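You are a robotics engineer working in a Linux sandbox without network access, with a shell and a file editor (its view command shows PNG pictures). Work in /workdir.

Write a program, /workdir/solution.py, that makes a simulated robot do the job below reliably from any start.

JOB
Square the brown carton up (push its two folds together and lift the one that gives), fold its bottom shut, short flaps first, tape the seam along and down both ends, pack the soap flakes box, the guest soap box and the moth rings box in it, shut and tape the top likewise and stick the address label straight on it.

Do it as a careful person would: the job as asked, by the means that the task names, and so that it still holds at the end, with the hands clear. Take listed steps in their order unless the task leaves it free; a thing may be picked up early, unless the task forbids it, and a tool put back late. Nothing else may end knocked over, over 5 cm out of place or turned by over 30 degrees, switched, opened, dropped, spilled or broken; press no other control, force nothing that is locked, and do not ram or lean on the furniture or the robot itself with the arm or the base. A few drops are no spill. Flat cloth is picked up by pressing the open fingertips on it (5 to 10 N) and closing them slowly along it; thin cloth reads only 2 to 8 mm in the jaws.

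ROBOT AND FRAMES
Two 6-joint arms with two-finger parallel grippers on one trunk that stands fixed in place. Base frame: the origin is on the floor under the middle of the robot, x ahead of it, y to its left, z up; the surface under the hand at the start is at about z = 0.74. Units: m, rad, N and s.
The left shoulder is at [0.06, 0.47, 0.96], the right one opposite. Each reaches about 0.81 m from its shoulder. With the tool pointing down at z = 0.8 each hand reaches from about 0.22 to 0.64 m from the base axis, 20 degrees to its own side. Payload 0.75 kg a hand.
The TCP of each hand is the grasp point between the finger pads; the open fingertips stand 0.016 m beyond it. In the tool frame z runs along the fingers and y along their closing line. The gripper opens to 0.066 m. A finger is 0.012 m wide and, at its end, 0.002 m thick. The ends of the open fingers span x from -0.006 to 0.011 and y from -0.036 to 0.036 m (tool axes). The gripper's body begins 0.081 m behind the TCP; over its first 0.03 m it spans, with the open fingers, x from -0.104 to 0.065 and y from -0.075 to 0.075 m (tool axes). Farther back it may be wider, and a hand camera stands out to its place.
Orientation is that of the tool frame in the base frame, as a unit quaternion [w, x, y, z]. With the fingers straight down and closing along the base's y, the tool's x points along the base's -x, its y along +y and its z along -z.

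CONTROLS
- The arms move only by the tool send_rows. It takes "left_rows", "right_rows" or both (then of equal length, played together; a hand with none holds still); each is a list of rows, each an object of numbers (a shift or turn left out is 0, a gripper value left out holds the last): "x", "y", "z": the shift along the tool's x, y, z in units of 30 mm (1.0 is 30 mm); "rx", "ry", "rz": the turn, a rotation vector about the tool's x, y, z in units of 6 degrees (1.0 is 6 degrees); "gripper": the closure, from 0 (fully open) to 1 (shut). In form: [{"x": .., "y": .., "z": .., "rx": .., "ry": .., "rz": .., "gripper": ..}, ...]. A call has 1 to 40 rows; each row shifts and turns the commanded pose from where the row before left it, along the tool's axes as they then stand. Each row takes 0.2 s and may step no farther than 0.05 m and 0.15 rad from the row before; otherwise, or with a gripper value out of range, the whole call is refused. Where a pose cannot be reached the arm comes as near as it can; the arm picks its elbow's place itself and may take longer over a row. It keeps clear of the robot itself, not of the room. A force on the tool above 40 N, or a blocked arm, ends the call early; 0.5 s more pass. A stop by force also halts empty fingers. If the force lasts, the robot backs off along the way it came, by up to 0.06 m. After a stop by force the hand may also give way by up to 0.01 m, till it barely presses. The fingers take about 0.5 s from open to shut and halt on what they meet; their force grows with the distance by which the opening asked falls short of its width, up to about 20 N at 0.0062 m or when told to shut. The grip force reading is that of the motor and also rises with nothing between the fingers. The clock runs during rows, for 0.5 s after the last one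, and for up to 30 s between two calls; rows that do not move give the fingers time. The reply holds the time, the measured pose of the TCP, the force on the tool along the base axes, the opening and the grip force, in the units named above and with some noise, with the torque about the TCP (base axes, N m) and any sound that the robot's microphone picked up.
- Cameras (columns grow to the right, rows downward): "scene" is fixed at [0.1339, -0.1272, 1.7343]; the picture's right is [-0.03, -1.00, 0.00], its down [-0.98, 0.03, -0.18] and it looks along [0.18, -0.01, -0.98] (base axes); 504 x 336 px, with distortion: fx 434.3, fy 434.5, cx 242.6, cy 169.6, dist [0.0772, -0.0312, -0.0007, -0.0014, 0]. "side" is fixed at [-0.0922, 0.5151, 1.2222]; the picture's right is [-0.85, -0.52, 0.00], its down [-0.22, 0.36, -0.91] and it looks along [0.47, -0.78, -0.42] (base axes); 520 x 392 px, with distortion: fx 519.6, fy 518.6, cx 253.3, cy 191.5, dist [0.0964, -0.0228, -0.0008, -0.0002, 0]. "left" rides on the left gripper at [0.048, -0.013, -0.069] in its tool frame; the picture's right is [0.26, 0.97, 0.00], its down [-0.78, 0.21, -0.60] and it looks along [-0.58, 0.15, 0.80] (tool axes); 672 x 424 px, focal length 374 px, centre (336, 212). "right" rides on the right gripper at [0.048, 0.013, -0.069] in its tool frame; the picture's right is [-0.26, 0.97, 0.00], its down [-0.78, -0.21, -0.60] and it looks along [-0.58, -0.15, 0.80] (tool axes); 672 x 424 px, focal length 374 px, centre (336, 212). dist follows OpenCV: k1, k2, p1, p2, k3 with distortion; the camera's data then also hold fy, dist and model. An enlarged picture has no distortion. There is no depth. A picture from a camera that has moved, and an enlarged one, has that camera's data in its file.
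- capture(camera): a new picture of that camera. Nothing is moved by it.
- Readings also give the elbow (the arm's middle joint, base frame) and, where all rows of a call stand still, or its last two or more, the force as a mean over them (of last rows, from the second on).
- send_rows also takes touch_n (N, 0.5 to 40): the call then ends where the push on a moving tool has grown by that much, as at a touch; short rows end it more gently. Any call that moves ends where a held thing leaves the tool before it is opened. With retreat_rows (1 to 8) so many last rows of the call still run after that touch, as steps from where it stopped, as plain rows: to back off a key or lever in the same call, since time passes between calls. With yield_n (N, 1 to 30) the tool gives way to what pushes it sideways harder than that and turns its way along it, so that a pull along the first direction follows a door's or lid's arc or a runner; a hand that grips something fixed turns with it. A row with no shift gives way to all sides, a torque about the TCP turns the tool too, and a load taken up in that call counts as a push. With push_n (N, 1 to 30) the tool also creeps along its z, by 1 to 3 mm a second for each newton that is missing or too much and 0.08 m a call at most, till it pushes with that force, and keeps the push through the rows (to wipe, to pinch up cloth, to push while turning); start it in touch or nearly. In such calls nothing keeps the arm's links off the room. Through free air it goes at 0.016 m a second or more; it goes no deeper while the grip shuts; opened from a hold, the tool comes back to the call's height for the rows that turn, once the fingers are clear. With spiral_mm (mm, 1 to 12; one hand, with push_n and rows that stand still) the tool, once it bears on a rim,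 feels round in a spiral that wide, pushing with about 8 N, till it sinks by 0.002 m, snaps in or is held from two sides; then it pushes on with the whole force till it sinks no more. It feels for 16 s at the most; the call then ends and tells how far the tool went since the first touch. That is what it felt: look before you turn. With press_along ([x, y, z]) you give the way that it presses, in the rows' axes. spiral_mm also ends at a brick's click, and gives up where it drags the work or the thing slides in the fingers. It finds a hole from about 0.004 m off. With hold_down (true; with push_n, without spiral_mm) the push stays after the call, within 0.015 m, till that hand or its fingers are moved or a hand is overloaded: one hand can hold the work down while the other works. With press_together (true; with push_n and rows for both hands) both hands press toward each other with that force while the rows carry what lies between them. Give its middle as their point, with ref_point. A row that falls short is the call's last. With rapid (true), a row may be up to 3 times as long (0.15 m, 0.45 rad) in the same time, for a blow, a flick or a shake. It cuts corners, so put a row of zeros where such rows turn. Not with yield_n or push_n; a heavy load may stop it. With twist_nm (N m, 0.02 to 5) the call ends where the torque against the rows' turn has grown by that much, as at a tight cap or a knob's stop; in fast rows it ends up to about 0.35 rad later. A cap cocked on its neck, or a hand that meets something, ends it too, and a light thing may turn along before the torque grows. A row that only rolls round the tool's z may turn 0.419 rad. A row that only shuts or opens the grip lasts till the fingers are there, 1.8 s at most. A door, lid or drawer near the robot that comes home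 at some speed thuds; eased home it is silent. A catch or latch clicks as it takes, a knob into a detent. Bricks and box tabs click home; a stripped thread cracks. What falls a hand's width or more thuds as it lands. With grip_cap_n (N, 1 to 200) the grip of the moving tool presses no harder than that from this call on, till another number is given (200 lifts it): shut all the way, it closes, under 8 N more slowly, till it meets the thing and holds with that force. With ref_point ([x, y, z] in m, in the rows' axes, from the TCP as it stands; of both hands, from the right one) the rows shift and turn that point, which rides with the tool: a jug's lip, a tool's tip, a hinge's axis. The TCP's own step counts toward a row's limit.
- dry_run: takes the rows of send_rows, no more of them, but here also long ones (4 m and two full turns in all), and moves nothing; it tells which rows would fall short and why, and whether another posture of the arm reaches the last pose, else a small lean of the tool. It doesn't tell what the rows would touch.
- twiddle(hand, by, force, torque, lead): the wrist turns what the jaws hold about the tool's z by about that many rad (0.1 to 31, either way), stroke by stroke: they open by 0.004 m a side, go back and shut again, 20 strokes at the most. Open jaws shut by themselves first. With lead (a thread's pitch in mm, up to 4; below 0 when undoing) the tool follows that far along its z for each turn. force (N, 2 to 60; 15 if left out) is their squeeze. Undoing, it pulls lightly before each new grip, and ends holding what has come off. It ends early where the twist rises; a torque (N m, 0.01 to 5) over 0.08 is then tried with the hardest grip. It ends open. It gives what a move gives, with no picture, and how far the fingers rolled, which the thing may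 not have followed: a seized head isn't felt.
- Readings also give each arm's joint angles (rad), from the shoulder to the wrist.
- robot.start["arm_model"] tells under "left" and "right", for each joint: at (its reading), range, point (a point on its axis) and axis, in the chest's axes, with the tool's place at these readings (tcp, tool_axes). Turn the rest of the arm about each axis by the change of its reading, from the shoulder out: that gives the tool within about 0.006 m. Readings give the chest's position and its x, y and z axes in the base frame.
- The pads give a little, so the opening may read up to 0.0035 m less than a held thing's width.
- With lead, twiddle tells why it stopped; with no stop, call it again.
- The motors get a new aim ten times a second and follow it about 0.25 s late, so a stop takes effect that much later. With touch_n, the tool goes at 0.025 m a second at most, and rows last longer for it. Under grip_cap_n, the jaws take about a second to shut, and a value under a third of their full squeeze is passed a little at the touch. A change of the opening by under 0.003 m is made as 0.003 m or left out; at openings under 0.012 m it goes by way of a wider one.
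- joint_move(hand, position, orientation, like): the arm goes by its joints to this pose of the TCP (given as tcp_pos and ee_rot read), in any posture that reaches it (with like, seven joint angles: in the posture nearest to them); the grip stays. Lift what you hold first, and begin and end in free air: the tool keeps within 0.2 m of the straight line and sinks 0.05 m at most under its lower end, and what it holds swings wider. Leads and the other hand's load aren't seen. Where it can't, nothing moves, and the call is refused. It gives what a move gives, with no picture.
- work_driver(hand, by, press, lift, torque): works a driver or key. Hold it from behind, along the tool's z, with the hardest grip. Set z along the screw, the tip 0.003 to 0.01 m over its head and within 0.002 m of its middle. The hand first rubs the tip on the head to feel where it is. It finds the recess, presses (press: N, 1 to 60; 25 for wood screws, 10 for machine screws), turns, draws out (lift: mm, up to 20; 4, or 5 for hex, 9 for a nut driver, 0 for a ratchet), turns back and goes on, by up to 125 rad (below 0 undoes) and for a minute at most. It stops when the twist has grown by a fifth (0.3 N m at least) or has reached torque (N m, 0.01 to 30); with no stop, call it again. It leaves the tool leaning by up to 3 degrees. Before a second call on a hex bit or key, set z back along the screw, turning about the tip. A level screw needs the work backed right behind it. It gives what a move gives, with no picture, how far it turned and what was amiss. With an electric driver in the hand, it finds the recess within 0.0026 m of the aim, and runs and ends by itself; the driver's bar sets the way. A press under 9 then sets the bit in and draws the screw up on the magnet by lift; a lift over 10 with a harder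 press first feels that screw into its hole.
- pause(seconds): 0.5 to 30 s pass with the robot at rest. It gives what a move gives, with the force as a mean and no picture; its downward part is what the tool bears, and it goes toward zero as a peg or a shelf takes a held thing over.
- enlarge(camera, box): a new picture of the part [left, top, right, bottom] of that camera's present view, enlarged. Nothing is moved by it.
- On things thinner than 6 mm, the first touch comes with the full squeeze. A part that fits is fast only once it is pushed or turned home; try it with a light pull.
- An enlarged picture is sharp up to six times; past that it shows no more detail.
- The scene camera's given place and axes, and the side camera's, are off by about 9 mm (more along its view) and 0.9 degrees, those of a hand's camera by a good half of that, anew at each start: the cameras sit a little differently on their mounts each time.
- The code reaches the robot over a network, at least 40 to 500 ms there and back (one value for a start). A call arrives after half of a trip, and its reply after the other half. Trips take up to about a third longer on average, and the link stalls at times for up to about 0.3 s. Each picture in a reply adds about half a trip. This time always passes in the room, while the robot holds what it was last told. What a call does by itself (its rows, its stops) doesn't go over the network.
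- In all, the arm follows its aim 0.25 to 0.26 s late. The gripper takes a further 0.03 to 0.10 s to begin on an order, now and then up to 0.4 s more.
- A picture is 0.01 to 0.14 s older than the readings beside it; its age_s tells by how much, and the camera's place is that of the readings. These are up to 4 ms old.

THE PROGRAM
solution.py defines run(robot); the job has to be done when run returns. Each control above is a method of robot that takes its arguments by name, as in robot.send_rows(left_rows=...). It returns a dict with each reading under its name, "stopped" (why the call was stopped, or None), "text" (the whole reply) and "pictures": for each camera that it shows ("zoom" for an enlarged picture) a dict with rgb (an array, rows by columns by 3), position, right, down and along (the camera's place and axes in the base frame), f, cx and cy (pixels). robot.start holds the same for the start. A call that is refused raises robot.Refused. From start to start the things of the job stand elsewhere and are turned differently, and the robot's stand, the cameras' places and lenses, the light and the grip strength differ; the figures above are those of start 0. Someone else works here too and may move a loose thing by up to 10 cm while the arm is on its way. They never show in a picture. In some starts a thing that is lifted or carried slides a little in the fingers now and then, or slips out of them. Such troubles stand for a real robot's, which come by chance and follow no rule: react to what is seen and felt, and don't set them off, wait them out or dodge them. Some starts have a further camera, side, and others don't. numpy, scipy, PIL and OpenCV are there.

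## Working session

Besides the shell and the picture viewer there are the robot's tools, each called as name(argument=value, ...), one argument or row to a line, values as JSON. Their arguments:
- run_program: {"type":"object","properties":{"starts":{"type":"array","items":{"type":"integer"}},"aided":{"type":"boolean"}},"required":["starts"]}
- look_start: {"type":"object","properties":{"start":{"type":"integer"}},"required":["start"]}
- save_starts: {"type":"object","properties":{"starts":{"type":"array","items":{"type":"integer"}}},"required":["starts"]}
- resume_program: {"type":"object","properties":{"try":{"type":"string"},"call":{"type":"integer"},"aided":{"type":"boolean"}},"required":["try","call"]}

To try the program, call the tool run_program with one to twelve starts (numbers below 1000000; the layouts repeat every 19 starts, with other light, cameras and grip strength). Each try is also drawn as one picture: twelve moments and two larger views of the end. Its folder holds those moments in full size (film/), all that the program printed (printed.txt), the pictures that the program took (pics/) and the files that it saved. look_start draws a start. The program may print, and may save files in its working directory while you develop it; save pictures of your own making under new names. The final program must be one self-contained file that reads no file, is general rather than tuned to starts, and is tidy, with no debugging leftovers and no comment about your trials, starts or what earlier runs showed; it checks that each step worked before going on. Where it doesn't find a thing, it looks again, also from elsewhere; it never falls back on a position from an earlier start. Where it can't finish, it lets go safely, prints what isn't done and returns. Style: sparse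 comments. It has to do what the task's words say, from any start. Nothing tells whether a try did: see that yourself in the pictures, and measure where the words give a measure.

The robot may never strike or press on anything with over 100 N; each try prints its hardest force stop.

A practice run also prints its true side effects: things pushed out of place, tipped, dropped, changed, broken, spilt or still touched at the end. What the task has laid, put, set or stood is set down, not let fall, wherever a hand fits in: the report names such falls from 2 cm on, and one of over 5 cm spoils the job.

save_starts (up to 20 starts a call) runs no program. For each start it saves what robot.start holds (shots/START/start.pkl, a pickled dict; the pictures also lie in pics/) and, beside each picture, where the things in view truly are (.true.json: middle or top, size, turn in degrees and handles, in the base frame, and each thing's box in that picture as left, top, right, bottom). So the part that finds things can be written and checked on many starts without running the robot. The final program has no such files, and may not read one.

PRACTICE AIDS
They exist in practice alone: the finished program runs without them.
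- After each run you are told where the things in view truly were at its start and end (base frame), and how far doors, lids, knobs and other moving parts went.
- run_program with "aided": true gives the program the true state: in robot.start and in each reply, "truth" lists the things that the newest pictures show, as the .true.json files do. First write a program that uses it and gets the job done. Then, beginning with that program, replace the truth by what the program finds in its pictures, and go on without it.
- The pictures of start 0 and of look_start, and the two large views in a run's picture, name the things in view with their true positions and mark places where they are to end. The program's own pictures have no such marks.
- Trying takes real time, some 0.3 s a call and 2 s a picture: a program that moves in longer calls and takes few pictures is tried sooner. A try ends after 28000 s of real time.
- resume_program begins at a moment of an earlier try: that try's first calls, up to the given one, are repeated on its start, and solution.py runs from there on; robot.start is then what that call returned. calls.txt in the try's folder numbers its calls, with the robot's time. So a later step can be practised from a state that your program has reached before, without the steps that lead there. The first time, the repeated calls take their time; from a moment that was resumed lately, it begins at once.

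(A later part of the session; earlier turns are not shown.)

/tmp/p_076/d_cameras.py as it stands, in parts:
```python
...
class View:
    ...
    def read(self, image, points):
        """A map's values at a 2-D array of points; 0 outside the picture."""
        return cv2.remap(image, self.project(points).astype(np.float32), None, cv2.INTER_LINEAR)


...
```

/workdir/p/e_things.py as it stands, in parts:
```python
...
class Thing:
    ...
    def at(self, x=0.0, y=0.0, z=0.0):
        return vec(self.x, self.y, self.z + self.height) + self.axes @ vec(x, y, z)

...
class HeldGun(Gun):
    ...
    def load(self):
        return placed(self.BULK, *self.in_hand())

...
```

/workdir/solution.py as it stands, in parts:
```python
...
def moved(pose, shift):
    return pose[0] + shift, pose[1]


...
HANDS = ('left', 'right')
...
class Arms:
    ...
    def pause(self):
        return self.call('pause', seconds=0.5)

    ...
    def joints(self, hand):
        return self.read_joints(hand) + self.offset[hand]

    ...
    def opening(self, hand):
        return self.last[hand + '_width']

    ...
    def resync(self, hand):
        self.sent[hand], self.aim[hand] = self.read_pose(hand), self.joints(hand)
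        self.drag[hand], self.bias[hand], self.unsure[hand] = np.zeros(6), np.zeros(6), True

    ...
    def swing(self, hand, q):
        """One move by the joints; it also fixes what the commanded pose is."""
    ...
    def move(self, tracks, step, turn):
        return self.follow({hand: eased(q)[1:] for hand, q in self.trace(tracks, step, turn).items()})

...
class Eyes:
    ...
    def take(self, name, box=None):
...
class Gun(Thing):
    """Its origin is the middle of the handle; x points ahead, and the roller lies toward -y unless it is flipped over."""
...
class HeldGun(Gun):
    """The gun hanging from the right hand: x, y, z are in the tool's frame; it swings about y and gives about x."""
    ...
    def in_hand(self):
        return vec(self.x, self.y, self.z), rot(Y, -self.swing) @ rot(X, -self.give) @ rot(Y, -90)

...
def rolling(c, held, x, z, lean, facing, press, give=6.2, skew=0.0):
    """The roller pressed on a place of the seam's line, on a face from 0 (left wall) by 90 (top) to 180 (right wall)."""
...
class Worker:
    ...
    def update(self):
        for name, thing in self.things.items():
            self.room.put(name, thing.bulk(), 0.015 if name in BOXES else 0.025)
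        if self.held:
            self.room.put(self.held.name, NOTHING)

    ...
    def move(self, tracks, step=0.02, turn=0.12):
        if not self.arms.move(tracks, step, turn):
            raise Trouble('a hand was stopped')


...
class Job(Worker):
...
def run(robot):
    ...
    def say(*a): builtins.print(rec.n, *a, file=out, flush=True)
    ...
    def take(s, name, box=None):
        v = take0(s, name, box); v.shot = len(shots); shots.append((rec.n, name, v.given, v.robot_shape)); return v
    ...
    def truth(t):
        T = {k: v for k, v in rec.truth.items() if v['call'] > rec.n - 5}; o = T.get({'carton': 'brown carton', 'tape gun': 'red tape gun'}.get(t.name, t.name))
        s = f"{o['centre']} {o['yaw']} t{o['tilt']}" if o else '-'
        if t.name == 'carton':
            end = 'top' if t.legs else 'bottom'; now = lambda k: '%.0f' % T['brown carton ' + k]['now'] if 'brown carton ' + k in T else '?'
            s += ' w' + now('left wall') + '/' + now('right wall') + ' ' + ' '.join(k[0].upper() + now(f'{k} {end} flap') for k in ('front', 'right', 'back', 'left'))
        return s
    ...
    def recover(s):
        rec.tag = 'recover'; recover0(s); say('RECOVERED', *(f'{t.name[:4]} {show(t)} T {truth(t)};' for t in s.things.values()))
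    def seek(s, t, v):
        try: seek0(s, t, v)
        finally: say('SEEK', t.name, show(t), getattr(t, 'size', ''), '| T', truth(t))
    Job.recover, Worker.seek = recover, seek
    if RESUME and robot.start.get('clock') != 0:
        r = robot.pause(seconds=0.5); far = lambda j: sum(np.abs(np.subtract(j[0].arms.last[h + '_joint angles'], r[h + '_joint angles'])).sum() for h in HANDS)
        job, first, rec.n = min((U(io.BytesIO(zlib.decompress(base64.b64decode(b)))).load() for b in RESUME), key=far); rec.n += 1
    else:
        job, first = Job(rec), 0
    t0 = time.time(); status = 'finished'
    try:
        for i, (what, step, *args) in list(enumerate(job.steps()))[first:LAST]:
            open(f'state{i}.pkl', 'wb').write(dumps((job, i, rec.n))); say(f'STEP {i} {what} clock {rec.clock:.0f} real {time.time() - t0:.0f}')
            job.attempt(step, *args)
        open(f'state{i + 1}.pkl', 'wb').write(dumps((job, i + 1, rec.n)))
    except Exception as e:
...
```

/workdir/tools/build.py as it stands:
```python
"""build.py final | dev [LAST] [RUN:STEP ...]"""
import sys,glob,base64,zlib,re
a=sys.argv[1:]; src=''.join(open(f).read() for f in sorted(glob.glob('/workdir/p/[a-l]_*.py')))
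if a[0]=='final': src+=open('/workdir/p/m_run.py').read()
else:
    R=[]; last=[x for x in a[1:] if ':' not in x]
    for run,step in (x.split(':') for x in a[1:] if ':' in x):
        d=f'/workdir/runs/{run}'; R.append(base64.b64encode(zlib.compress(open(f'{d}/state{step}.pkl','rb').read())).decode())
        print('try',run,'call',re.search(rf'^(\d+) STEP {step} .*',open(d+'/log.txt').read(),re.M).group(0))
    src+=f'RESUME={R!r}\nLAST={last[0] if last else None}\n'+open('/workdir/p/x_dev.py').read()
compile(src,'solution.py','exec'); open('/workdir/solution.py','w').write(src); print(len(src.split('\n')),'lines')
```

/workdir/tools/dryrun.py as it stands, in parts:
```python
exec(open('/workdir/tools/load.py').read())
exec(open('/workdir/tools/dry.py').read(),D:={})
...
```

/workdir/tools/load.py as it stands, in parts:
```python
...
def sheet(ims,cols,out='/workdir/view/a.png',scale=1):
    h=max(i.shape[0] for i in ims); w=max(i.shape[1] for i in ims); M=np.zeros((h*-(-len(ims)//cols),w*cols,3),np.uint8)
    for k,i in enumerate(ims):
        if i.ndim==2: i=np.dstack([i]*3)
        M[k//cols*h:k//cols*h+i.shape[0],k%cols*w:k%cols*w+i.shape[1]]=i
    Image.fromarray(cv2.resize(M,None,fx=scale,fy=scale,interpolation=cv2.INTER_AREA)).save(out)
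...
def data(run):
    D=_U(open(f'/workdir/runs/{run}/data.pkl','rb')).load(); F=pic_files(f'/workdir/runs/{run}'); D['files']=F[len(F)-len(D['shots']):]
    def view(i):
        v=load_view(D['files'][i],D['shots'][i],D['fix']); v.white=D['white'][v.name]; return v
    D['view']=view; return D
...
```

```bash
cd /workdir && export OMP_NUM_THREADS=1; cat > /tmp/t14.py <<'E'
exec(open('/workdir/tools/load.py').read())
import re
ims=[]
for run,calls in (('083_start9',(769,846,923)),('083_start16',(745,834,915)),('083_start31',(492,974,1052,1130,1208)),('083_start15',(708,))):
    D=data(run)
    for n in calls:
        l=min((l for l in D['looks'] if l[1]=='to watch' and isinstance(l[3],Carton)),key=lambda l:abs(l[0]-n)); c=l[3]
        v=[D['view'](i) for i in l[6] if D['shots'][i][1]=='left'][0]
        u,w=np.meshgrid(np.arange(-.08,.08,.0006),np.arange(-.07,.1,.0006))
        P=np.where((w<0)[...,None],c.at(-.108)+u[...,None]*c.ey+w[...,None]*Z,c.at(-.108,0,.002)+u[...,None]*c.ey+w[...,None]*c.ex)
        im=v.read(v.rgb,P)[::-1].copy(); im[:,133]=255; cv2.putText(im,f'{run[9:]} {n}',(5,20),0,.6,(255,255,255),1); ims.append(im)
sheet(ims,6,scale=.9)
E
python /tmp/t14.py; grep -h "GUN" runs/083_start{9,16,31,15}/log.txt | cut -c1-100 | awk '{printf "%s; ", $0} NR%2==0{print ""}' | sed 's/array//g; s/share //g; s/swing /s/g' | cut -c1-190
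```

```text
324 GUN#27 1.0,0.0,13.1 s-5.6 0.61 | T (([-2.,  3., 15.]), -6.3); 356 GUN#31 1.4,0.0,27.8 s-6.2 0.49 | T (([-0.,  2., 22.]), -6.2); 
381 GUN#34 1.0,0.0,26.4 s-5.2 0.60 | T (([-0.,  2., 27.]), -6.3); 694 GUN#73 -0.9,0.0,23.7 s0.6 0.59 | T (([-5.,  2., 23.]), -0.4); 
729 GUN#77 -0.5,0.0,23.1 s1.6 0.53 | T (([-5.,  2., 24.]), 0.5); 754 GUN#80 -0.8,0.0,30.1 s-0.1 0.54 | T (([-4.,  2., 27.]), -2.0); 
806 GUN#87 -0.7,0.0,21.8 s-1.2 0.59 | T (([-5.,  2., 21.]), -3.6); 831 GUN#90 -1.3,0.0,23.6 s-1.6 0.57 | T (([-6.,  2., 24.]), -3.2); 
883 GUN#97 -1.2,0.0,21.5 s-2.1 0.66 | T (([-6.,  2., 21.]), -3.5); 908 GUN#100 -1.4,0.0,24.2 s-1.9 0.58 | T (([-6.,  3., 24.]), -3.2); 
329 GUN#27 -0.3,0.0,8.1 s7.2 0.36 | T (([-1., -3.,  5.]), 6.3); 360 GUN#31 -0.3,0.0,18.2 s7.6 0.41 | T (([-2., -2.,  9.]), 6.6); 
385 GUN#34 -0.2,0.0,16.5 s7.4 0.41 | T (([-1., -3., 11.]), 7.5); 661 GUN#70 -0.4,0.0,7.4 s9.9 0.43 | T (([ 0., -3.,  4.]), 7.0); 
693 GUN#74 -1.3,0.0,16.9 s8.4 0.39 | T (([-0., -3.,  3.]), 8.1); 720 GUN#77 0.3,0.0,19.3 s12.3 0.39 | T (([ 0., -3.,  6.]), 8.8); 
728 GUN#78 -0.4,0.0,8.3 s11.0 0.38 | T (([ 0., -4.,  5.]), 8.6); 782 GUN#85 -0.6,0.0,8.2 s9.9 0.43 | T (([ 1., -3.,  6.]), 7.8); 
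809 GUN#88 0.9,0.0,20.0 s13.2 0.37 | T (([ 0., -3.,  7.]), 9.3); 817 GUN#89 -0.4,0.0,8.2 s11.3 0.40 | T (([ 0., -4.,  7.]), 9.7); 
871 GUN#96 -0.6,0.0,6.7 s9.3 0.39 | T (([ 0., -3.,  7.]), 6.5); 898 GUN#99 -0.3,0.0,14.7 s7.8 0.38 | T (([-0., -3.,  9.]), 7.9); 
952 GUN#106 -0.5,0.0,10.2 s4.5 0.44 | T (([-1., -3.,  8.]), 5.5); 419 GUN#29 -1.0,0.0,19.2 s6.2 0.78 | T (([-2.,  3., 16.]), 5.6); 
451 GUN#33 0.8,0.0,20.8 s5.6 0.69 | T (([-3.,  4., 15.]), 6.0); 476 GUN#36 -1.0,0.0,22.3 s5.7 0.72 | T (([-3.,  4., 19.]), 5.3); 
554 GUN#45 0.1,0.0,21.2 s3.8 0.84 | T (([-3.,  4., 17.]), 4.3); 579 GUN#48 -2.0,0.0,21.4 s4.7 0.75 | T (([-3.,  4., 20.]), 4.3); 
903 GUN#88 -1.2,0.0,11.4 s6.3 0.66 | T (([-4.,  3., 13.]), 5.8); 933 GUN#92 -1.2,0.0,17.5 s7.4 0.65 | T (([-4.,  3., 13.]), 6.4); 
958 GUN#95 -1.8,0.0,20.3 s5.9 0.70 | T (([-5.,  3., 16.]), 4.8); 1011 GUN#102 -1.5,0.0,18.8 s6.5 0.70 | T (([-4.,  2., 14.]), 5.2); 
1036 GUN#105 -2.2,0.0,19.6 s7.3 0.72 | T (([-6.,  2., 15.]), 5.6); 1089 GUN#112 -1.5,0.0,19.1 s6.5 0.72 | T (([-5.,  2., 13.]), 5.2); 
1114 GUN#115 -2.3,0.0,20.1 s7.6 0.71 | T (([-5.,  3., 15.]), 6.5); 1167 GUN#122 -1.6,0.0,18.4 s6.5 0.75 | T (([-3.,  3., 12.]), 5.6); 
1192 GUN#125 -1.7,0.0,19.9 s7.3 0.73 | T (([-4.,  2., 15.]), 6.0); 326 GUN#27 -0.3,0.0,13.2 s-4.6 0.65 | T (([-0., -2.,  8.]), -5.1); 
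359 GUN#31 -0.4,0.0,19.2 s-3.6 0.46 | T (([ 0., -1.,  7.]), -3.6); 384 GUN#34 -1.0,0.0,20.0 s-2.5 0.54 | T (([-0., -2., 12.]), -2.4); 
636 GUN#68 0.6,0.0,11.5 s-8.4 0.53 | T (([ 0., -1.,  7.]), -8.5); 668 GUN#72 -0.4,0.0,16.9 s-8.1 0.49 | T (([-1., -1.,  7.]), -8.6); 
693 GUN#75 -0.4,0.0,14.3 s-7.4 0.50 | T (([-1., -1., 11.]), -7.5); 
```

View /workdir/view/a.png

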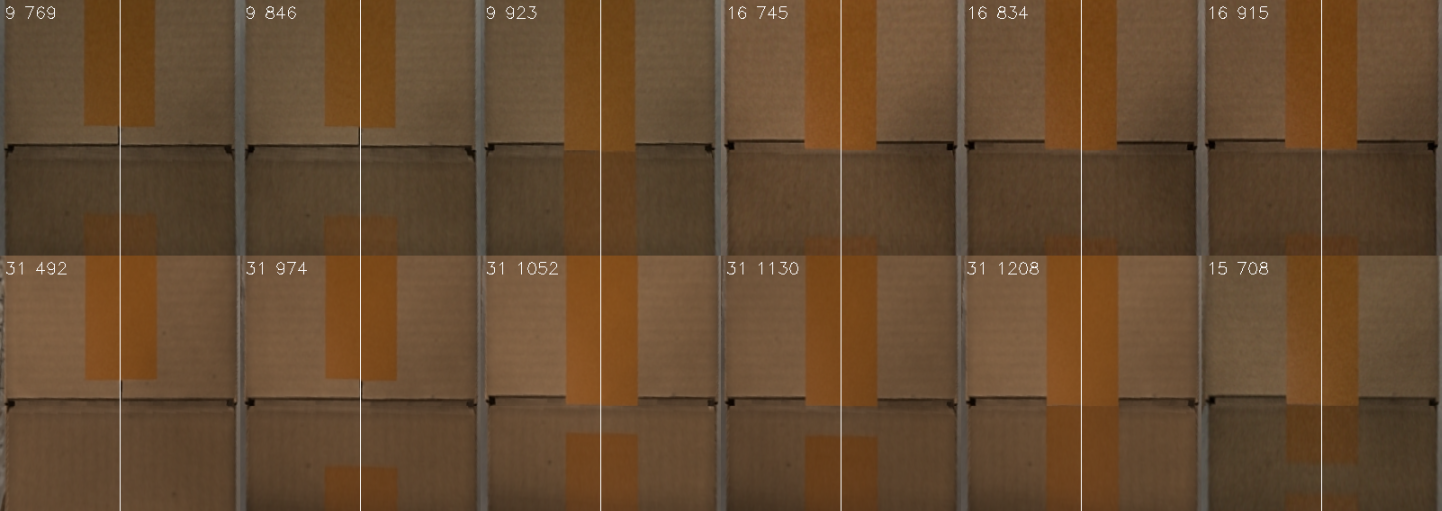

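```bash
cd /workdir && export OMP_NUM_THREADS=1; sed -n '/^693 GUN/,/^712/p' runs/083_start16/log.txt | cut -c1-170; cat > tools/exp.py <<'E'
"""exp.py RUN STEP CALL FILE : resume at CALL with things from the last looks; FILE defines experiment(job, rec, say)"""
exec(open('/workdir/tools/load.py').read())
import subprocess
run,step,call,f=sys.argv[1:]; call=int(call); D=data(run)
subprocess.run(['python','/workdir/tools/build.py','dev',f'{run}:{step}'])
L=[l for l in D['looks'] if l[0]<=call]; last={}
for l in L: last['held' if isinstance(l[3],HeldGun) else l[3].name]={k:(float(v) if isinstance(v,np.floating) else v) for k,v in vars(l[3]).items() if isinstance(v,(float,int,bool))}
s=open('/workdir/solution.py').read(); a="key=far); rec.n += 1\n"
s=s.replace(a,a+f'''        rec.n = {call} + 1; job.arms.last = r; S = {last!r}
        for k, v in S.items():
            if k in job.things: vars(job.things[k]).update(v)
        for h in HANDS: job.arms.resync(h); job.arms.width[h] = r[h + '_width']
        job.steps = lambda: [('x', lambda: 0)] * first + [('experiment', lambda: experiment(job, rec, say, S))]; job.attempt = lambda f: f()
''')+'\n'+open(f).read()
compile(s,'s','exec'); open('/workdir/solution.py','w').write(s)
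E
cat > /tmp/e1.py <<'E'
def experiment(job, rec, say, S):
    arms, c = job.arms, job.carton
    job.held = held = HeldGun(**S['held']); arms.load['right'] = held.load(); arms.width['right'] = 0
    arms.swing('right', arms.joints('right'))
    def pose(x, z, lean, press, skew=-5, dy=0, give=6.2):
        return moved(rolling(c, held, x, z, lean, 0, press, give, skew), dy * c.ey)
    def report(name):
        arms.pause(); job.eyes.take('scene'); g = rec.truth['red tape gun']; w = rec.truth.get('brown carton left wall')
        p, R = arms.pose('right'); o, Q = held.in_hand(); rol = (p + R @ (o + Q @ Gun.ROLLER) - c.at()) @ c.axes * 1e3; ax = R @ Q[:, 2] @ c.axes
        ce, h = np.array(g['centre']), np.array(g['handles'][0]); d = (ce - h) @ c.axes
        say('EXP', name, 'pen %.0f y %.0f z %.0f skew %.1f tilt %.1f' % (rol[0] + 120.5, rol[1], rol[2], math.degrees(math.atan2(-ax[0], ax[1])), math.degrees(math.asin(ax[2]))),
            'true: centre', ((ce - w['centre']) @ c.axes * 1e3).round(), 'dir', (d * 1e3).round(), 'w %.1f' % (arms.opening('right') * 1e3), arms.heard); arms.heard = ''
    job.move({'right': [rolling(c, held, -0.135, 0.035, 26, 0, 0, 0), pose(-0.118, -0.04, 12, 0, give=0)]}, 0.015)
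    for name, kw in (('base', {}), ('dy+10', dict(dy=0.01)), ('skew0', dict(skew=0)), ('skew-10', dict(skew=-10)), ('press24', dict(press=0.024)), ('press30', dict(press=0.03))):
        kw = dict(dict(press=0.018), **kw)
        job.move({'right': [pose(-0.118, -0.04, 12, 0, kw.get('skew', -5), kw.get('dy', 0), 0)]}, 0.008)
        job.move({'right': [pose(-0.108, -0.04, 11, **kw)]}, 0.004); heard = arms.heard; report(name)
        if 'rip' in heard:
            for z in (-0.03, -0.02, -0.01, 0):
                job.move({'right': [pose(-0.108, z, 11 + 5 * (1 + z / 0.04), **kw)]}, 0.006); report(f'{name} z{z}')
            break
    job.move({'right': [pose(-0.125, -0.01, 16, 0, give=0), rolling(c, held, -0.135, 0.035, 26, 0, 0, 0), rolling(c, held, 0.1, 0.08, 40, 90, 0, 0)]}, 0.012)
    job.eyes.take('scene')
E
python tools/exp.py 083_start16 12 703 /tmp/e1.py
```

```text
693 GUN#74 -1.3,0.0,16.9 swing 8.4 share 0.39 | T (array([-0., -3.,  3.]), 8.1)
694    to hold_edge send_ R[0, 0, -10] w21.9
695    to hold_edge send_ L[-4, 6, 2] w65.9
696    to hold_edge joint L[-4, 6, 2] w65.9
697    to hold_edge send_ L[0, 10, 0] w65.9
697 READY hold_edge left {'sign': 1} 14
700 LOOK#75 carton 358,-139,-89.2 w91 n91 r90 f92 l91 -> 358,-141,-89.3 w91 n89 r90 f92 l91 share 0.90 sl | T [0.434, -0.142, 0.79] -90.0 t90 w90/90 F90 R90 B90 L90
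701    hold_edge.near send_ L[-2, 12, 2] w65.9
702    hold_edge.press send_ L[1, -7, 19] w65.9
703    to tape_left send_ R[2, -1, 0] w21.9
703 READY tape_left right {'lean': 11} 3
704    tape_left.near send_ R[-10, -13, -12] w21.9
705    tape_left.press send_ R[-10, -6, -13] w23.0
706    tape_left.wall send_ R[7, 10, 1] w22.7
707    tape_left.edge send_ R[11, 13, 4] w22.7
708    tape_left.top send_ R[8, 4, 4] w22.4 heard: rip, rip, rip, rip
709    tape_left.away send_ R[-7, 1, -10] w21.6 heard: snap
710    hold_edge.away send_ L[0, 0, -4] w65.9
714 LOOK#76 carton 358,-141,-89.3 w91 n89 r90 f92 l91 -> 358,-141,-89.1 w90 n88 r90 f95 l91 share 0.83 slr | T [0.434, -0.142, 0.79] -90.0 t90 w90/90 F90 R90 B90 L90
715    to show_gun send_ R[-2, -2, -3] w21.6
715 READY show_gun right {} 15
720 GUN#77 0.3,0.0,19.3 swing 12.3 share 0.39 | T (array([ 0., -3.,  6.]), 8.8)
721    to align_gun send_ R[8, -3, 1] w21.6
721 READY align_gun right {} 15
722    align_gun.tilt send_ R[-6, 2, -9] w21.6
723    to show_gun send_ R[5, -1, -2] w21.6
723 READY show_gun right {} 15
728 GUN#78 -0.4,0.0,8.3 swing 11.0 share 0.38 | T (array([ 0., -4.,  5.]), 8.6)
729    to lay_gun send_ R[-4, 2, -8] w21.6
729 READY lay_gun right {'tilt': 20} 15
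730    lay_gun.near send_ R[4, -2, 6] w21.6
731    lay_gun.touch send_ R[0, 1, 9] w21.6
732    lay_gun.lay send_ R[-2, 1, 5] w21.6
733    lay_gun.lay send_ R[-1, 0, 0] w65.6
734    lay_gun.away send_ R[-2, 1, -5] w65.6
737 LOOK#79 tape gun 399,-607,-8.7 -> 409,-610,-8.5 share 0.74 sr | T [0.493, -0.61, 0.769] -9.0 t0
738    to watch send_ L[3, -9, -5] w65.9
739    to watch joint L[5, -9, -3] w65.9
740    to watch send_ L[4, -6, 0] w65.9
740 READY watch left {'side': 0, 'steep': 48, 'flip': 1} 15
741    to watch send_ R[1, 1, -5] w65.6
741 READY watch right {'side': 0, 'steep': 48, 'flip': 1} 15
745 LOOK#80 carton 358,-141,-89.1 w90 n88 r90 f95 l91 -> 357,-141,-89.2 w91 n88 r90 f95 l91 share 0.97 slr | T [0.434, -0.142, 0.79] -90.0 t90 w90/90 F90 R90 B90 L90
745 NOTE to watch tape is missing on the left; trying again
746    recover send_ L[7, 1, 5] w65.9
747    recover send_ R[-1, 0, -6] w65.6
755    recover send_ L[4, 1, 3] w65.9
756    recover send_ R[0, 1, -3] w65.6
758 LOOK#81 carton 358,-141,-89.3 w91 n88 r90 f95 l91 -> 358,-140,-89.3 w91 n90 r90 f97 l91 share 0.95 s | T [0.434, -0.142, 0.79] -90.0 t90 w?/? F? R? B? L?
759    to watch send_ L[-6, 9, -2] w65.9
759 READY watch left {'side': 0, 'steep': 48, 'flip': 1} 15
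760    to watch send_ R[2, 0, 4] w65.6
760 READY watch right {'side': 0, 'steep': 48, 'flip': 1} 15
764 LOOK#82 carton 358,-140,-89.3 w91 n90 r90 f97 l91 -> 357,-141,-89.3 w91 n91 r89 f98 l91 share 0.95 slr | T [0.434, -0.142, 0.79] -90.0 t90 w90/90 F90 R90 B90 L90
764 RECOVERED cart 357,-141,-89.3 w92 n88 r91 f91 l89 T [0.434, -0.142, 0.79] -90.0 t90 w90/90 F90 R90 B90 L90; labe 523,69,-89.7 T [0.55, 0.064, 0.777] -90.0 t0; tape 40
765    to take_gun send_ R[-8, 3, 0] w65.6
765 READY take_gun right {} 15
768 LOOK#83 tape gun 409,-611,-8.4 -> 409,-609,-8.5 share 0.74 sr | T [0.493, -0.61, 0.769] -9.0 t0
769    take_gun.near send_ R[1, -1, 1] w65.6
772 LOOK#84 tape gun 409,-609,-8.5 -> 409,-609,-8.4 share 0.73 sr | T [0.493, -0.61, 0.769] -9.0 t0
773    take_gun.around send_ R[2, 0, 3] w65.6
774    take_gun.around send_ R[0, 0, 4] w21.6
775    take_gun.lift send_ R[-10, 4, -6] w21.6
776    take_gun.hang send_ R[8, -4, 1] w21.6
777    to show_gun send_ R[9, 0, 1] w21.6
777 READY show_gun right {} 15
782 GUN#85 -0.6,0.0,8.2 swing 9.9 share 0.43 | T (array([ 1., -3.,  6.]), 7.8)
783    to hold_edge send_ L[-3, 8, 1] w65.9
784    to hold_edge joint L[-1, 8, 2] w65.9
785    to hold_edge send_ L[1, -2, 2] w65.9
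785 READY hold_edge left {'sign': 1} 14
789 LOOK#86 carton 357,-141,-89.3 w92 n88 r91 f91 l89 -> 357,-141,-89.4 w92 n89 r91 f88 l89 share 0.87 slr | T [0.434, -0.142, 0.79] -90.0 t90 w90/90 F90 R90 B90 L90
790    hold_edge.near send_ L[-3, 8, 2] w65.9
791    hold_edge.press send_ L[0, -4, 17] w65.9
792    to tape_left send_ R[-8, -1, -10] w21.6
792 READY tape_left right {'lean': 9} 3
793    tape_left.near send_ R[-11, -15, -11] w21.6
794    tape_left.press send_ R[2, 9, 1] w23.0
795    tape_left.wall send_ R[3, 12, -6] w23.0
796    tape_left.edge send_ R[11, 16, 2] w22.7
797    tape_left.top send_ R[7, 5, 8] w22.7 heard: rip, rip
798    tape_left.away send_ R[-8, 1, -10] w21.6 heard: snap
799    hold_edge.away send_ L[1, -3, -5] w65.9
803 LOOK#87 carton 357,-141,-89.4 w92 n89 r91 f88 l89 -> 358,-140,-89.2 w90 n85 r91 f91 l89 share 0.85 slr | T [0.434, -0.143, 0.79] -90.0 t90 w90/90 F90 R90 B90 L90
804    to show_gun send_ R[-4, -1, -4] w21.6
804 READY show_gun right {} 15
809 GUN#88 0.9,0.0,20.0 swing 13.2 share 0.37 | T (array([ 0., -3.,  7.]), 9.3)
810    to align_gun send_ R[7, -4, 1] w21.6
810 READY align_gun right {} 15
811    align_gun.tilt send_ R[-7, 2, -11] w21.6
812    to show_gun send_ R[7, 0, -2] w21.6
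812 READY show_gun right {} 15
817 GUN#89 -0.4,0.0,8.2 swing 11.3 share 0.40 | T (array([ 0., -4.,  7.]), 9.7)
818    to lay_gun send_ R[-4, 4, -7] w21.6
818 READY lay_gun right {'tilt': 20} 15
819    lay_gun.near send_ R[3, -1, 6] w21.6
820    lay_gun.touch send_ R[1, 0, 10] w21.9
821    lay_gun.lay send_ R[-2, 1, 7] w21.6
822    lay_gun.lay send_ R[-1, 0, 0] w65.9
823    lay_gun.away send_ R[0, 1, -5] w65.9
826 LOOK#90 tape gun 409,-609,-8.4 -> 421,-613,-8.2 share 0.77 sr | T [0.506, -0.613, 0.769] -9.0 t0
827    to watch send_ L[4, -8, -5] w65.9
828    to watch joint L[3, -7, -3] w65.9
829    to watch send_ L[4, -5, -1] w65.9
829 READY watch left {'side': 0, 'steep': 48, 'flip': 1} 15
830    to watch send_ R[7, 2, -1] w65.9
830 READY watch right {'side': 0, 'steep': 48, 'flip': 1} 15
834 LOOK#91 carton 358,-140,-89.2 w90 n85 r91 f91 l89 -> 357,-141,-89.2 w91 n88 r91 f92 l89 share 0.96 slr | T [0.434, -0.143, 0.79] -90.0 t90 w90/90 F90 R90 B90 L90
834 NOTE to watch tape is missing on the left; trying again
835    recover send_ L[7, 1, 5] w65.9
836    recover send_ R[0, 0, -4] w65.9
844    recover send_ L[5, 1, 3] w65.9
845    recover send_ R[1, 0, -2] w65.9
847 LOOK#92 carton 358,-141,-89.3 w91 n88 r91 f92 l89 -> 358,-141,-89.3 w92 n88 r91 f92 l89 share 0.95 s | T [0.434, -0.143, 0.79] -90.0 t90 w?/? F? R? B? L?
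848    to watch send_ L[-6, 8, -2] w65.9
848 READY watch left {'side': 0, 'steep': 48, 'flip': 1} 15
849    to watch send_ R[1, 1, 4] w65.9
849 READY watch right {'side': 0, 'steep': 48, 'flip': 1} 15
853 LOOK#93 carton 358,-141,-89.3 w92 n88 r91 f92 l89 -> 357,-141,-89.2 w91 n89 r91 f92 l88 share 0.96 slr | T [0.434, -0.143, 0.79] -90.0 t90 w90/90 F90 R90 B90 L90
853 RECOVERED cart 357,-141,-89.3 w91 n89 r91 f92 l88 T [0.434, -0.143, 0.79] -90.0 t90 w90/90 F90 R90 B90 L90; labe 523,69,-89.7 T [0.55, 0.064, 0.777] -90.0 t0; tape 42
854    to take_gun send_ R[-5, 3, 1] w65.9
854 READY take_gun right {} 15
857 LOOK#94 tape gun 421,-615,-8.3 -> 421,-613,-8.2 share 0.71 sr | T [0.506, -0.613, 0.769] -9.0 t0
858    take_gun.near send_ R[2, -2, 3] w65.9
861 LOOK#95 tape gun 421,-613,-8.2 -> 422,-613,-8.2 share 0.71 sr | T [0.506, -0.613, 0.769] -9.0 t0
862    take_gun.around send_ R[1, 0, 4] w65.9
863    take_gun.around send_ R[-4, 1, 2] w21.6
864    take_gun.lift send_ R[-10, 3, -6] w21.6
865    take_gun.hang send_ R[9, -3, 1] w21.6
866    to show_gun send_ R[8, 0, 1] w21.6
866 READY show_gun right {} 15
871 GUN#96 -0.6,0.0,6.7 swing 9.3 share 0.39 | T (array([ 0., -3.,  7.]), 6.5)
872    to hold_edge send_ L[-3, 7, 1] w65.9
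873    to hold_edge joint L[-1, 8, 2] w65.9
874    to hold_edge send_ L[0, 3, 2] w65.9
874 READY hold_edge left {'sign': 1} 14
878 LOOK#97 carton 357,-141,-89.3 w91 n89 r91 f92 l88 -> 358,-141,-89.4 w92 n89 r91 f96 l88 share 0.85 slr | T [0.434, -0.143, 0.79] -90.0 t90 w90/90 F90 R90 B90 L90
879    hold_edge.near send_ L[-2, 7, 1] w65.9
880    hold_edge.press send_ L[-1, -1, 18] w65.9
881    to tape_left send_ R[-7, -2, -9] w21.6
881 READY tape_left right {'lean': 9} 3
882    tape_left.near send_ R[-12, -15, -11] w21.6
883    tape_left.press send_ R[3, 9, -1] w23.0
884    tape_left.wall send_ R[5, 12, -4] w23.0
885    tape_left.edge send_ R[10, 16, 2] w22.7
886    tape_left.top send_ R[6, 5, 9] w22.7 heard: rip, rip
887    tape_left.away send_ R[-6, 1, -10] w21.6 heard: snap
888    hold_edge.away send_ L[1, -4, -4] w65.9
892 LOOK#98 carton 358,-141,-89.4 w92 n89 r91 f96 l88 -> 359,-141,-89.2 w90 n87 r91 f95 l86 share 0.85 slr | T [0.434, -0.143, 0.79] -90.0 t90 w90/90 F90 R90 B90 L90
893    to show_gun send_ R[-4, -1, -5] w21.6
893 READY show_gun right {} 15
898 GUN#99 -0.3,0.0,14.7 swing 7.8 share 0.38 | T (array([-0., -3.,  9.]), 7.9)
899    to lay_gun send_ R[8, -3, 0] w21.6
899 READY lay_gun right {'tilt': 20} 15
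900    lay_gun.near send_ R[4, -1, 3] w21.6
901    lay_gun.touch send_ R[5, -2, 13] w21.6
902    lay_gun.lay send_ R[-6, 2, 7] w21.6
903    lay_gun.lay send_ R[-1, 0, 0] w65.6
904    lay_gun.away send_ R[0, 0, -5] w65.6
907 LOOK#100 tape gun 422,-613,-8.2 -> 426,-614,-7.9 share 0.74 sr | T [0.51, -0.614, 0.769] -8.0 t0
908    to watch send_ L[4, -8, -5] w65.9
909    to watch joint L[5, -10, -3] w65.9
910    to watch send_ L[8, -11, 1] w65.9
910 READY watch left {'side': 0, 'steep': 48, 'flip': 1} 15
911    to watch send_ R[7, 2, 1] w65.6
911 READY watch right {'side': 0, 'steep': 48, 'flip': 1} 15
915 LOOK#101 carton 359,-141,-89.2 w90 n87 r91 f95 l86 -> 357,-141,-89.2 w91 n88 r92 f97 l89 share 0.93 slr | T [0.434, -0.143, 0.79] -90.0 t90 w90/90 F90 R90 B90 L90
915 NOTE to watch tape is missing on the left; trying again
916    recover send_ L[7, 1, 5] w65.9
917    recover send_ R[-1, 0, -5] w65.6
925    recover send_ L[4, 1, 3] w65.9
926    recover send_ R[2, 0, -1] w65.6
928 LOOK#102 carton 358,-141,-89.3 w92 n87 r92 f96 l87 -> 358,-141,-89.3 w92 n90 r92 f97 l87 share 0.95 s | T [0.434, -0.143, 0.79] -90.0 t90 w?/? F? R? B? L?
929    to watch send_ L[-5, 8, -3] w65.9
929 READY watch left {'side': 0, 'steep': 48, 'flip': 1} 15
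930    to watch send_ R[2, 1, 4] w65.6
930 READY watch right {'side': 0, 'steep': 48, 'flip': 1} 15
934 LOOK#103 carton 358,-141,-89.3 w92 n90 r92 f97 l87 -> 357,-142,-89.2 w91 n89 r92 f98 l89 share 0.97 slr | T [0.434, -0.143, 0.79] -90.0 t90 w90/90 F90 R90 B90 L90
934 RECOVERED cart 357,-141,-89.3 w92 n89 r91 f92 l88 T [0.434, -0.143, 0.79] -90.0 t90 w90/90 F90 R90 B90 L90; labe 523,69,-89.6 T [0.55, 0.064, 0.777] -90.0 t0; tape 42
935    to take_gun send_ R[-7, 3, 0] w65.6
935 READY take_gun right {} 15
938 LOOK#104 tape gun 427,-617,-7.9 -> 426,-614,-8.0 share 0.72 sr | T [0.51, -0.614, 0.769] -8.0 t0
939    take_gun.near send_ R[2, -1, 3] w65.6
942 LOOK#105 tape gun 426,-614,-8.0 -> 427,-614,-7.9 share 0.75 sr | T [0.51, -0.614, 0.769] -8.0 t0
943    take_gun.around send_ R[1, 0, 2] w65.6
944    take_gun.around send_ R[2, -1, 5] w21.6
945    take_gun.lift send_ R[-6, 2, -3] w21.6
946    take_gun.hang send_ R[10, -4, 0] w21.6
947    to show_gun send_ R[6, 0, -1] w21.6
947 READY show_gun right {} 15
952 GUN#106 -0.5,0.0,10.2 swing 4.5 share 0.44 | T (array([-1., -3.,  8.]), 5.5)
953    to hold_edge send_ R[1, 0, -10] w21.6
954    to hold_edge send_ L[-4, 8, 1] w65.9
955    to hold_edge joint L[-2, 6, 4] w65.9
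956    to hold_edge send_ L[0, 5, 0] w65.9
956 READY hold_edge left {'sign': 1} 14
959 LOOK#107 carton 357,-141,-89.3 w92 n89 r91 f92 l88 -> 358,-141,-89.3 w91 n89 r91 f94 l89 share 0.85 sl | T [0.434, -0.143, 0.79] -90.0 t90 w90/90 F90 R90 B90 L90
960    hold_edge.near send_ L[0, 5, 2] w65.9
961    hold_edge.press send_ L[-1, 7, 19] w65.9
962    to tape_left send_ R[2, 0, 2] w0.0 heard: thud
962 STOP send_rows stopped in row 5 (right hand): the held thing left the tool; the commanded pose is now the measured one []
962 READY tape_left right {'lean': 9} 3
962 NOTE to tape_left the right hand was stopped on its way
962 FAILED to tape_left Traceback (most recent call last):
  File "solution.py", line 2614, in run
    job.attempt(step, *args)
    ~~~~~~~~~~~^^^^^^^^^^^^^
  File "solution.py", line 2071, in attempt
    raise Trouble('it failed five times')
<run_path>.Trouble: it failed five times

try 083_start16 call 596 STEP 12 tape the top clock 1053 real 1199
2623 lines
```

```bash
cd /workdir; ls; ls runs | tail -15; wc -l p/*.py; cat /tmp/e1.py; tail -40 solution.py
```

```text
cal_dev.json
p
pics
runs
shots
solution.py
src
start0
tools
view
078_start9
079_start12
080_start12
081_start12
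082_start12
083_start13
083_start15
083_start16
083_start17
083_start18
083_start26
083_start30
083_start31
083_start4
083_start9
   181 p/a_geometry.py
   107 p/b_kinematics.py
   260 p/c_arms.py
   233 p/d_cameras.py
   210 p/e_things.py
   178 p/f_fitting.py
   431 p/g_strokes.py
   164 p/h_planning.py
    95 p/i_survey.py
   192 p/k_job.py
   473 p/l_steps.py
    10 p/m_run.py
    96 p/x_dev.py
  2630 total
def experiment(job, rec, say, S):
    arms, c = job.arms, job.carton
    job.held = held = HeldGun(**S['held']); arms.load['right'] = held.load(); arms.width['right'] = 0
    arms.swing('right', arms.joints('right'))
    def pose(x, z, lean, press, skew=-5, dy=0, give=6.2):
        return moved(rolling(c, held, x, z, lean, 0, press, give, skew), dy * c.ey)
    def report(name):
        arms.pause(); job.eyes.take('scene'); g = rec.truth['red tape gun']; w = rec.truth.get('brown carton left wall')
        p, R = arms.pose('right'); o, Q = held.in_hand(); rol = (p + R @ (o + Q @ Gun.ROLLER) - c.at()) @ c.axes * 1e3; ax = R @ Q[:, 2] @ c.axes
        ce, h = np.array(g['centre']), np.array(g['handles'][0]); d = (ce - h) @ c.axes
        say('EXP', name, 'pen %.0f y %.0f z %.0f skew %.1f tilt %.1f' % (rol[0] + 120.5, rol[1], rol[2], math.degrees(math.atan2(-ax[0], ax[1])), math.degrees(math.asin(ax[2]))),
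            'true: centre', ((ce - w['centre']) @ c.axes * 1e3).round(), 'dir', (d * 1e3).round(), 'w %.1f' % (arms.opening('right') * 1e3), arms.heard); arms.heard = ''
    job.move({'right': [rolling(c, held, -0.135, 0.035, 26, 0, 0, 0), pose(-0.118, -0.04, 12, 0, give=0)]}, 0.015)
    for name, kw in (('base', {}), ('dy+10', dict(dy=0.01)), ('skew0', dict(skew=0)), ('skew-10', dict(skew=-10)), ('press24', dict(press=0.024)), ('press30', dict(press=0.03))):
        kw = dict(dict(press=0.018), **kw)
        job.move({'right': [pose(-0.118, -0.04, 12, 0, kw.get('skew', -5), kw.get('dy', 0), 0)]}, 0.008)
        job.move({'right': [pose(-0.108, -0.04, 11, **kw)]}, 0.004); heard = arms.heard; report(name)
        if 'rip' in heard:
            for z in (-0.03, -0.02, -0.01, 0):
                job.move({'right': [pose(-0.108, z, 11 + 5 * (1 + z / 0.04), **kw)]}, 0.006); report(f'{name} z{z}')
            break
    job.move({'right': [pose(-0.125, -0.01, 16, 0, give=0), rolling(c, held, -0.135, 0.035, 26, 0, 0, 0), rolling(c, held, 0.1, 0.08, 40, 90, 0, 0)]}, 0.012)
    job.eyes.take('scene')
        job.steps = lambda: [('x', lambda: 0)] * first + [('experiment', lambda: experiment(job, rec, say, S))]; job.attempt = lambda f: f()
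    else:
        job, first = Job(rec), 0
    t0 = time.time(); status = 'finished'
    try:
        for i, (what, step, *args) in list(enumerate(job.steps()))[first:LAST]:
            open(f'state{i}.pkl', 'wb').write(dumps((job, i, rec.n))); say(f'STEP {i} {what} clock {rec.clock:.0f} real {time.time() - t0:.0f}')
            job.attempt(step, *args)
        open(f'state{i + 1}.pkl', 'wb').write(dumps((job, i + 1, rec.n)))
    except Exception as e:
        status = f'{i} {what}: {e!r}'; say('FAILED', rec.tag, traceback.format_exc()[-700:])
        try: job.arms.pause(); [job.eyes.take(n) for n in (*job.eyes.fixed, *HANDS)]
        except Exception: pass
    finally:
        open('data.pkl', 'wb').write(dumps(dict(shots=shots, looks=looks, trace=trace, fix=job.eyes.fix, white=job.eyes.white, truth=rec.truth)))
    builtins.print(status, f'| call {rec.n} real {time.time() - t0:.0f}')

def experiment(job, rec, say, S):
    arms, c = job.arms, job.carton
    job.held = held = HeldGun(**S['held']); arms.load['right'] = held.load(); arms.width['right'] = 0
    arms.swing('right', arms.joints('right'))
    def pose(x, z, lean, press, skew=-5, dy=0, give=6.2):
        return moved(rolling(c, held, x, z, lean, 0, press, give, skew), dy * c.ey)
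    def report(name):
        arms.pause(); job.eyes.take('scene'); g = rec.truth['red tape gun']; w = rec.truth.get('brown carton left wall')
        p, R = arms.pose('right'); o, Q = held.in_hand(); rol = (p + R @ (o + Q @ Gun.ROLLER) - c.at()) @ c.axes * 1e3; ax = R @ Q[:, 2] @ c.axes
        ce, h = np.array(g['centre']), np.array(g['handles'][0]); d = (ce - h) @ c.axes
        say('EXP', name, 'pen %.0f y %.0f z %.0f skew %.1f tilt %.1f' % (rol[0] + 120.5, rol[1], rol[2], math.degrees(math.atan2(-ax[0], ax[1])), math.degrees(math.asin(ax[2]))),
            'true: centre', ((ce - w['centre']) @ c.axes * 1e3).round(), 'dir', (d * 1e3).round(), 'w %.1f' % (arms.opening('right') * 1e3), arms.heard); arms.heard = ''
    job.move({'right': [rolling(c, held, -0.135, 0.035, 26, 0, 0, 0), pose(-0.118, -0.04, 12, 0, give=0)]}, 0.015)
    for name, kw in (('base', {}), ('dy+10', dict(dy=0.01)), ('skew0', dict(skew=0)), ('skew-10', dict(skew=-10)), ('press24', dict(press=0.024)), ('press30', dict(press=0.03))):
        kw = dict(dict(press=0.018), **kw)
        job.move({'right': [pose(-0.118, -0.04, 12, 0, kw.get('skew', -5), kw.get('dy', 0), 0)]}, 0.008)
        job.move({'right': [pose(-0.108, -0.04, 11, **kw)]}, 0.004); heard = arms.heard; report(name)
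        if 'rip' in heard:
            for z in (-0.03, -0.02, -0.01, 0):
                job.move({'right': [pose(-0.108, z, 11 + 5 * (1 + z / 0.04), **kw)]}, 0.006); report(f'{name} z{z}')
            break
    job.move({'right': [pose(-0.125, -0.01, 16, 0, give=0), rolling(c, held, -0.135, 0.035, 26, 0, 0, 0), rolling(c, held, 0.1, 0.08, 40, 90, 0, 0)]}, 0.012)
    job.eyes.take('scene')
```

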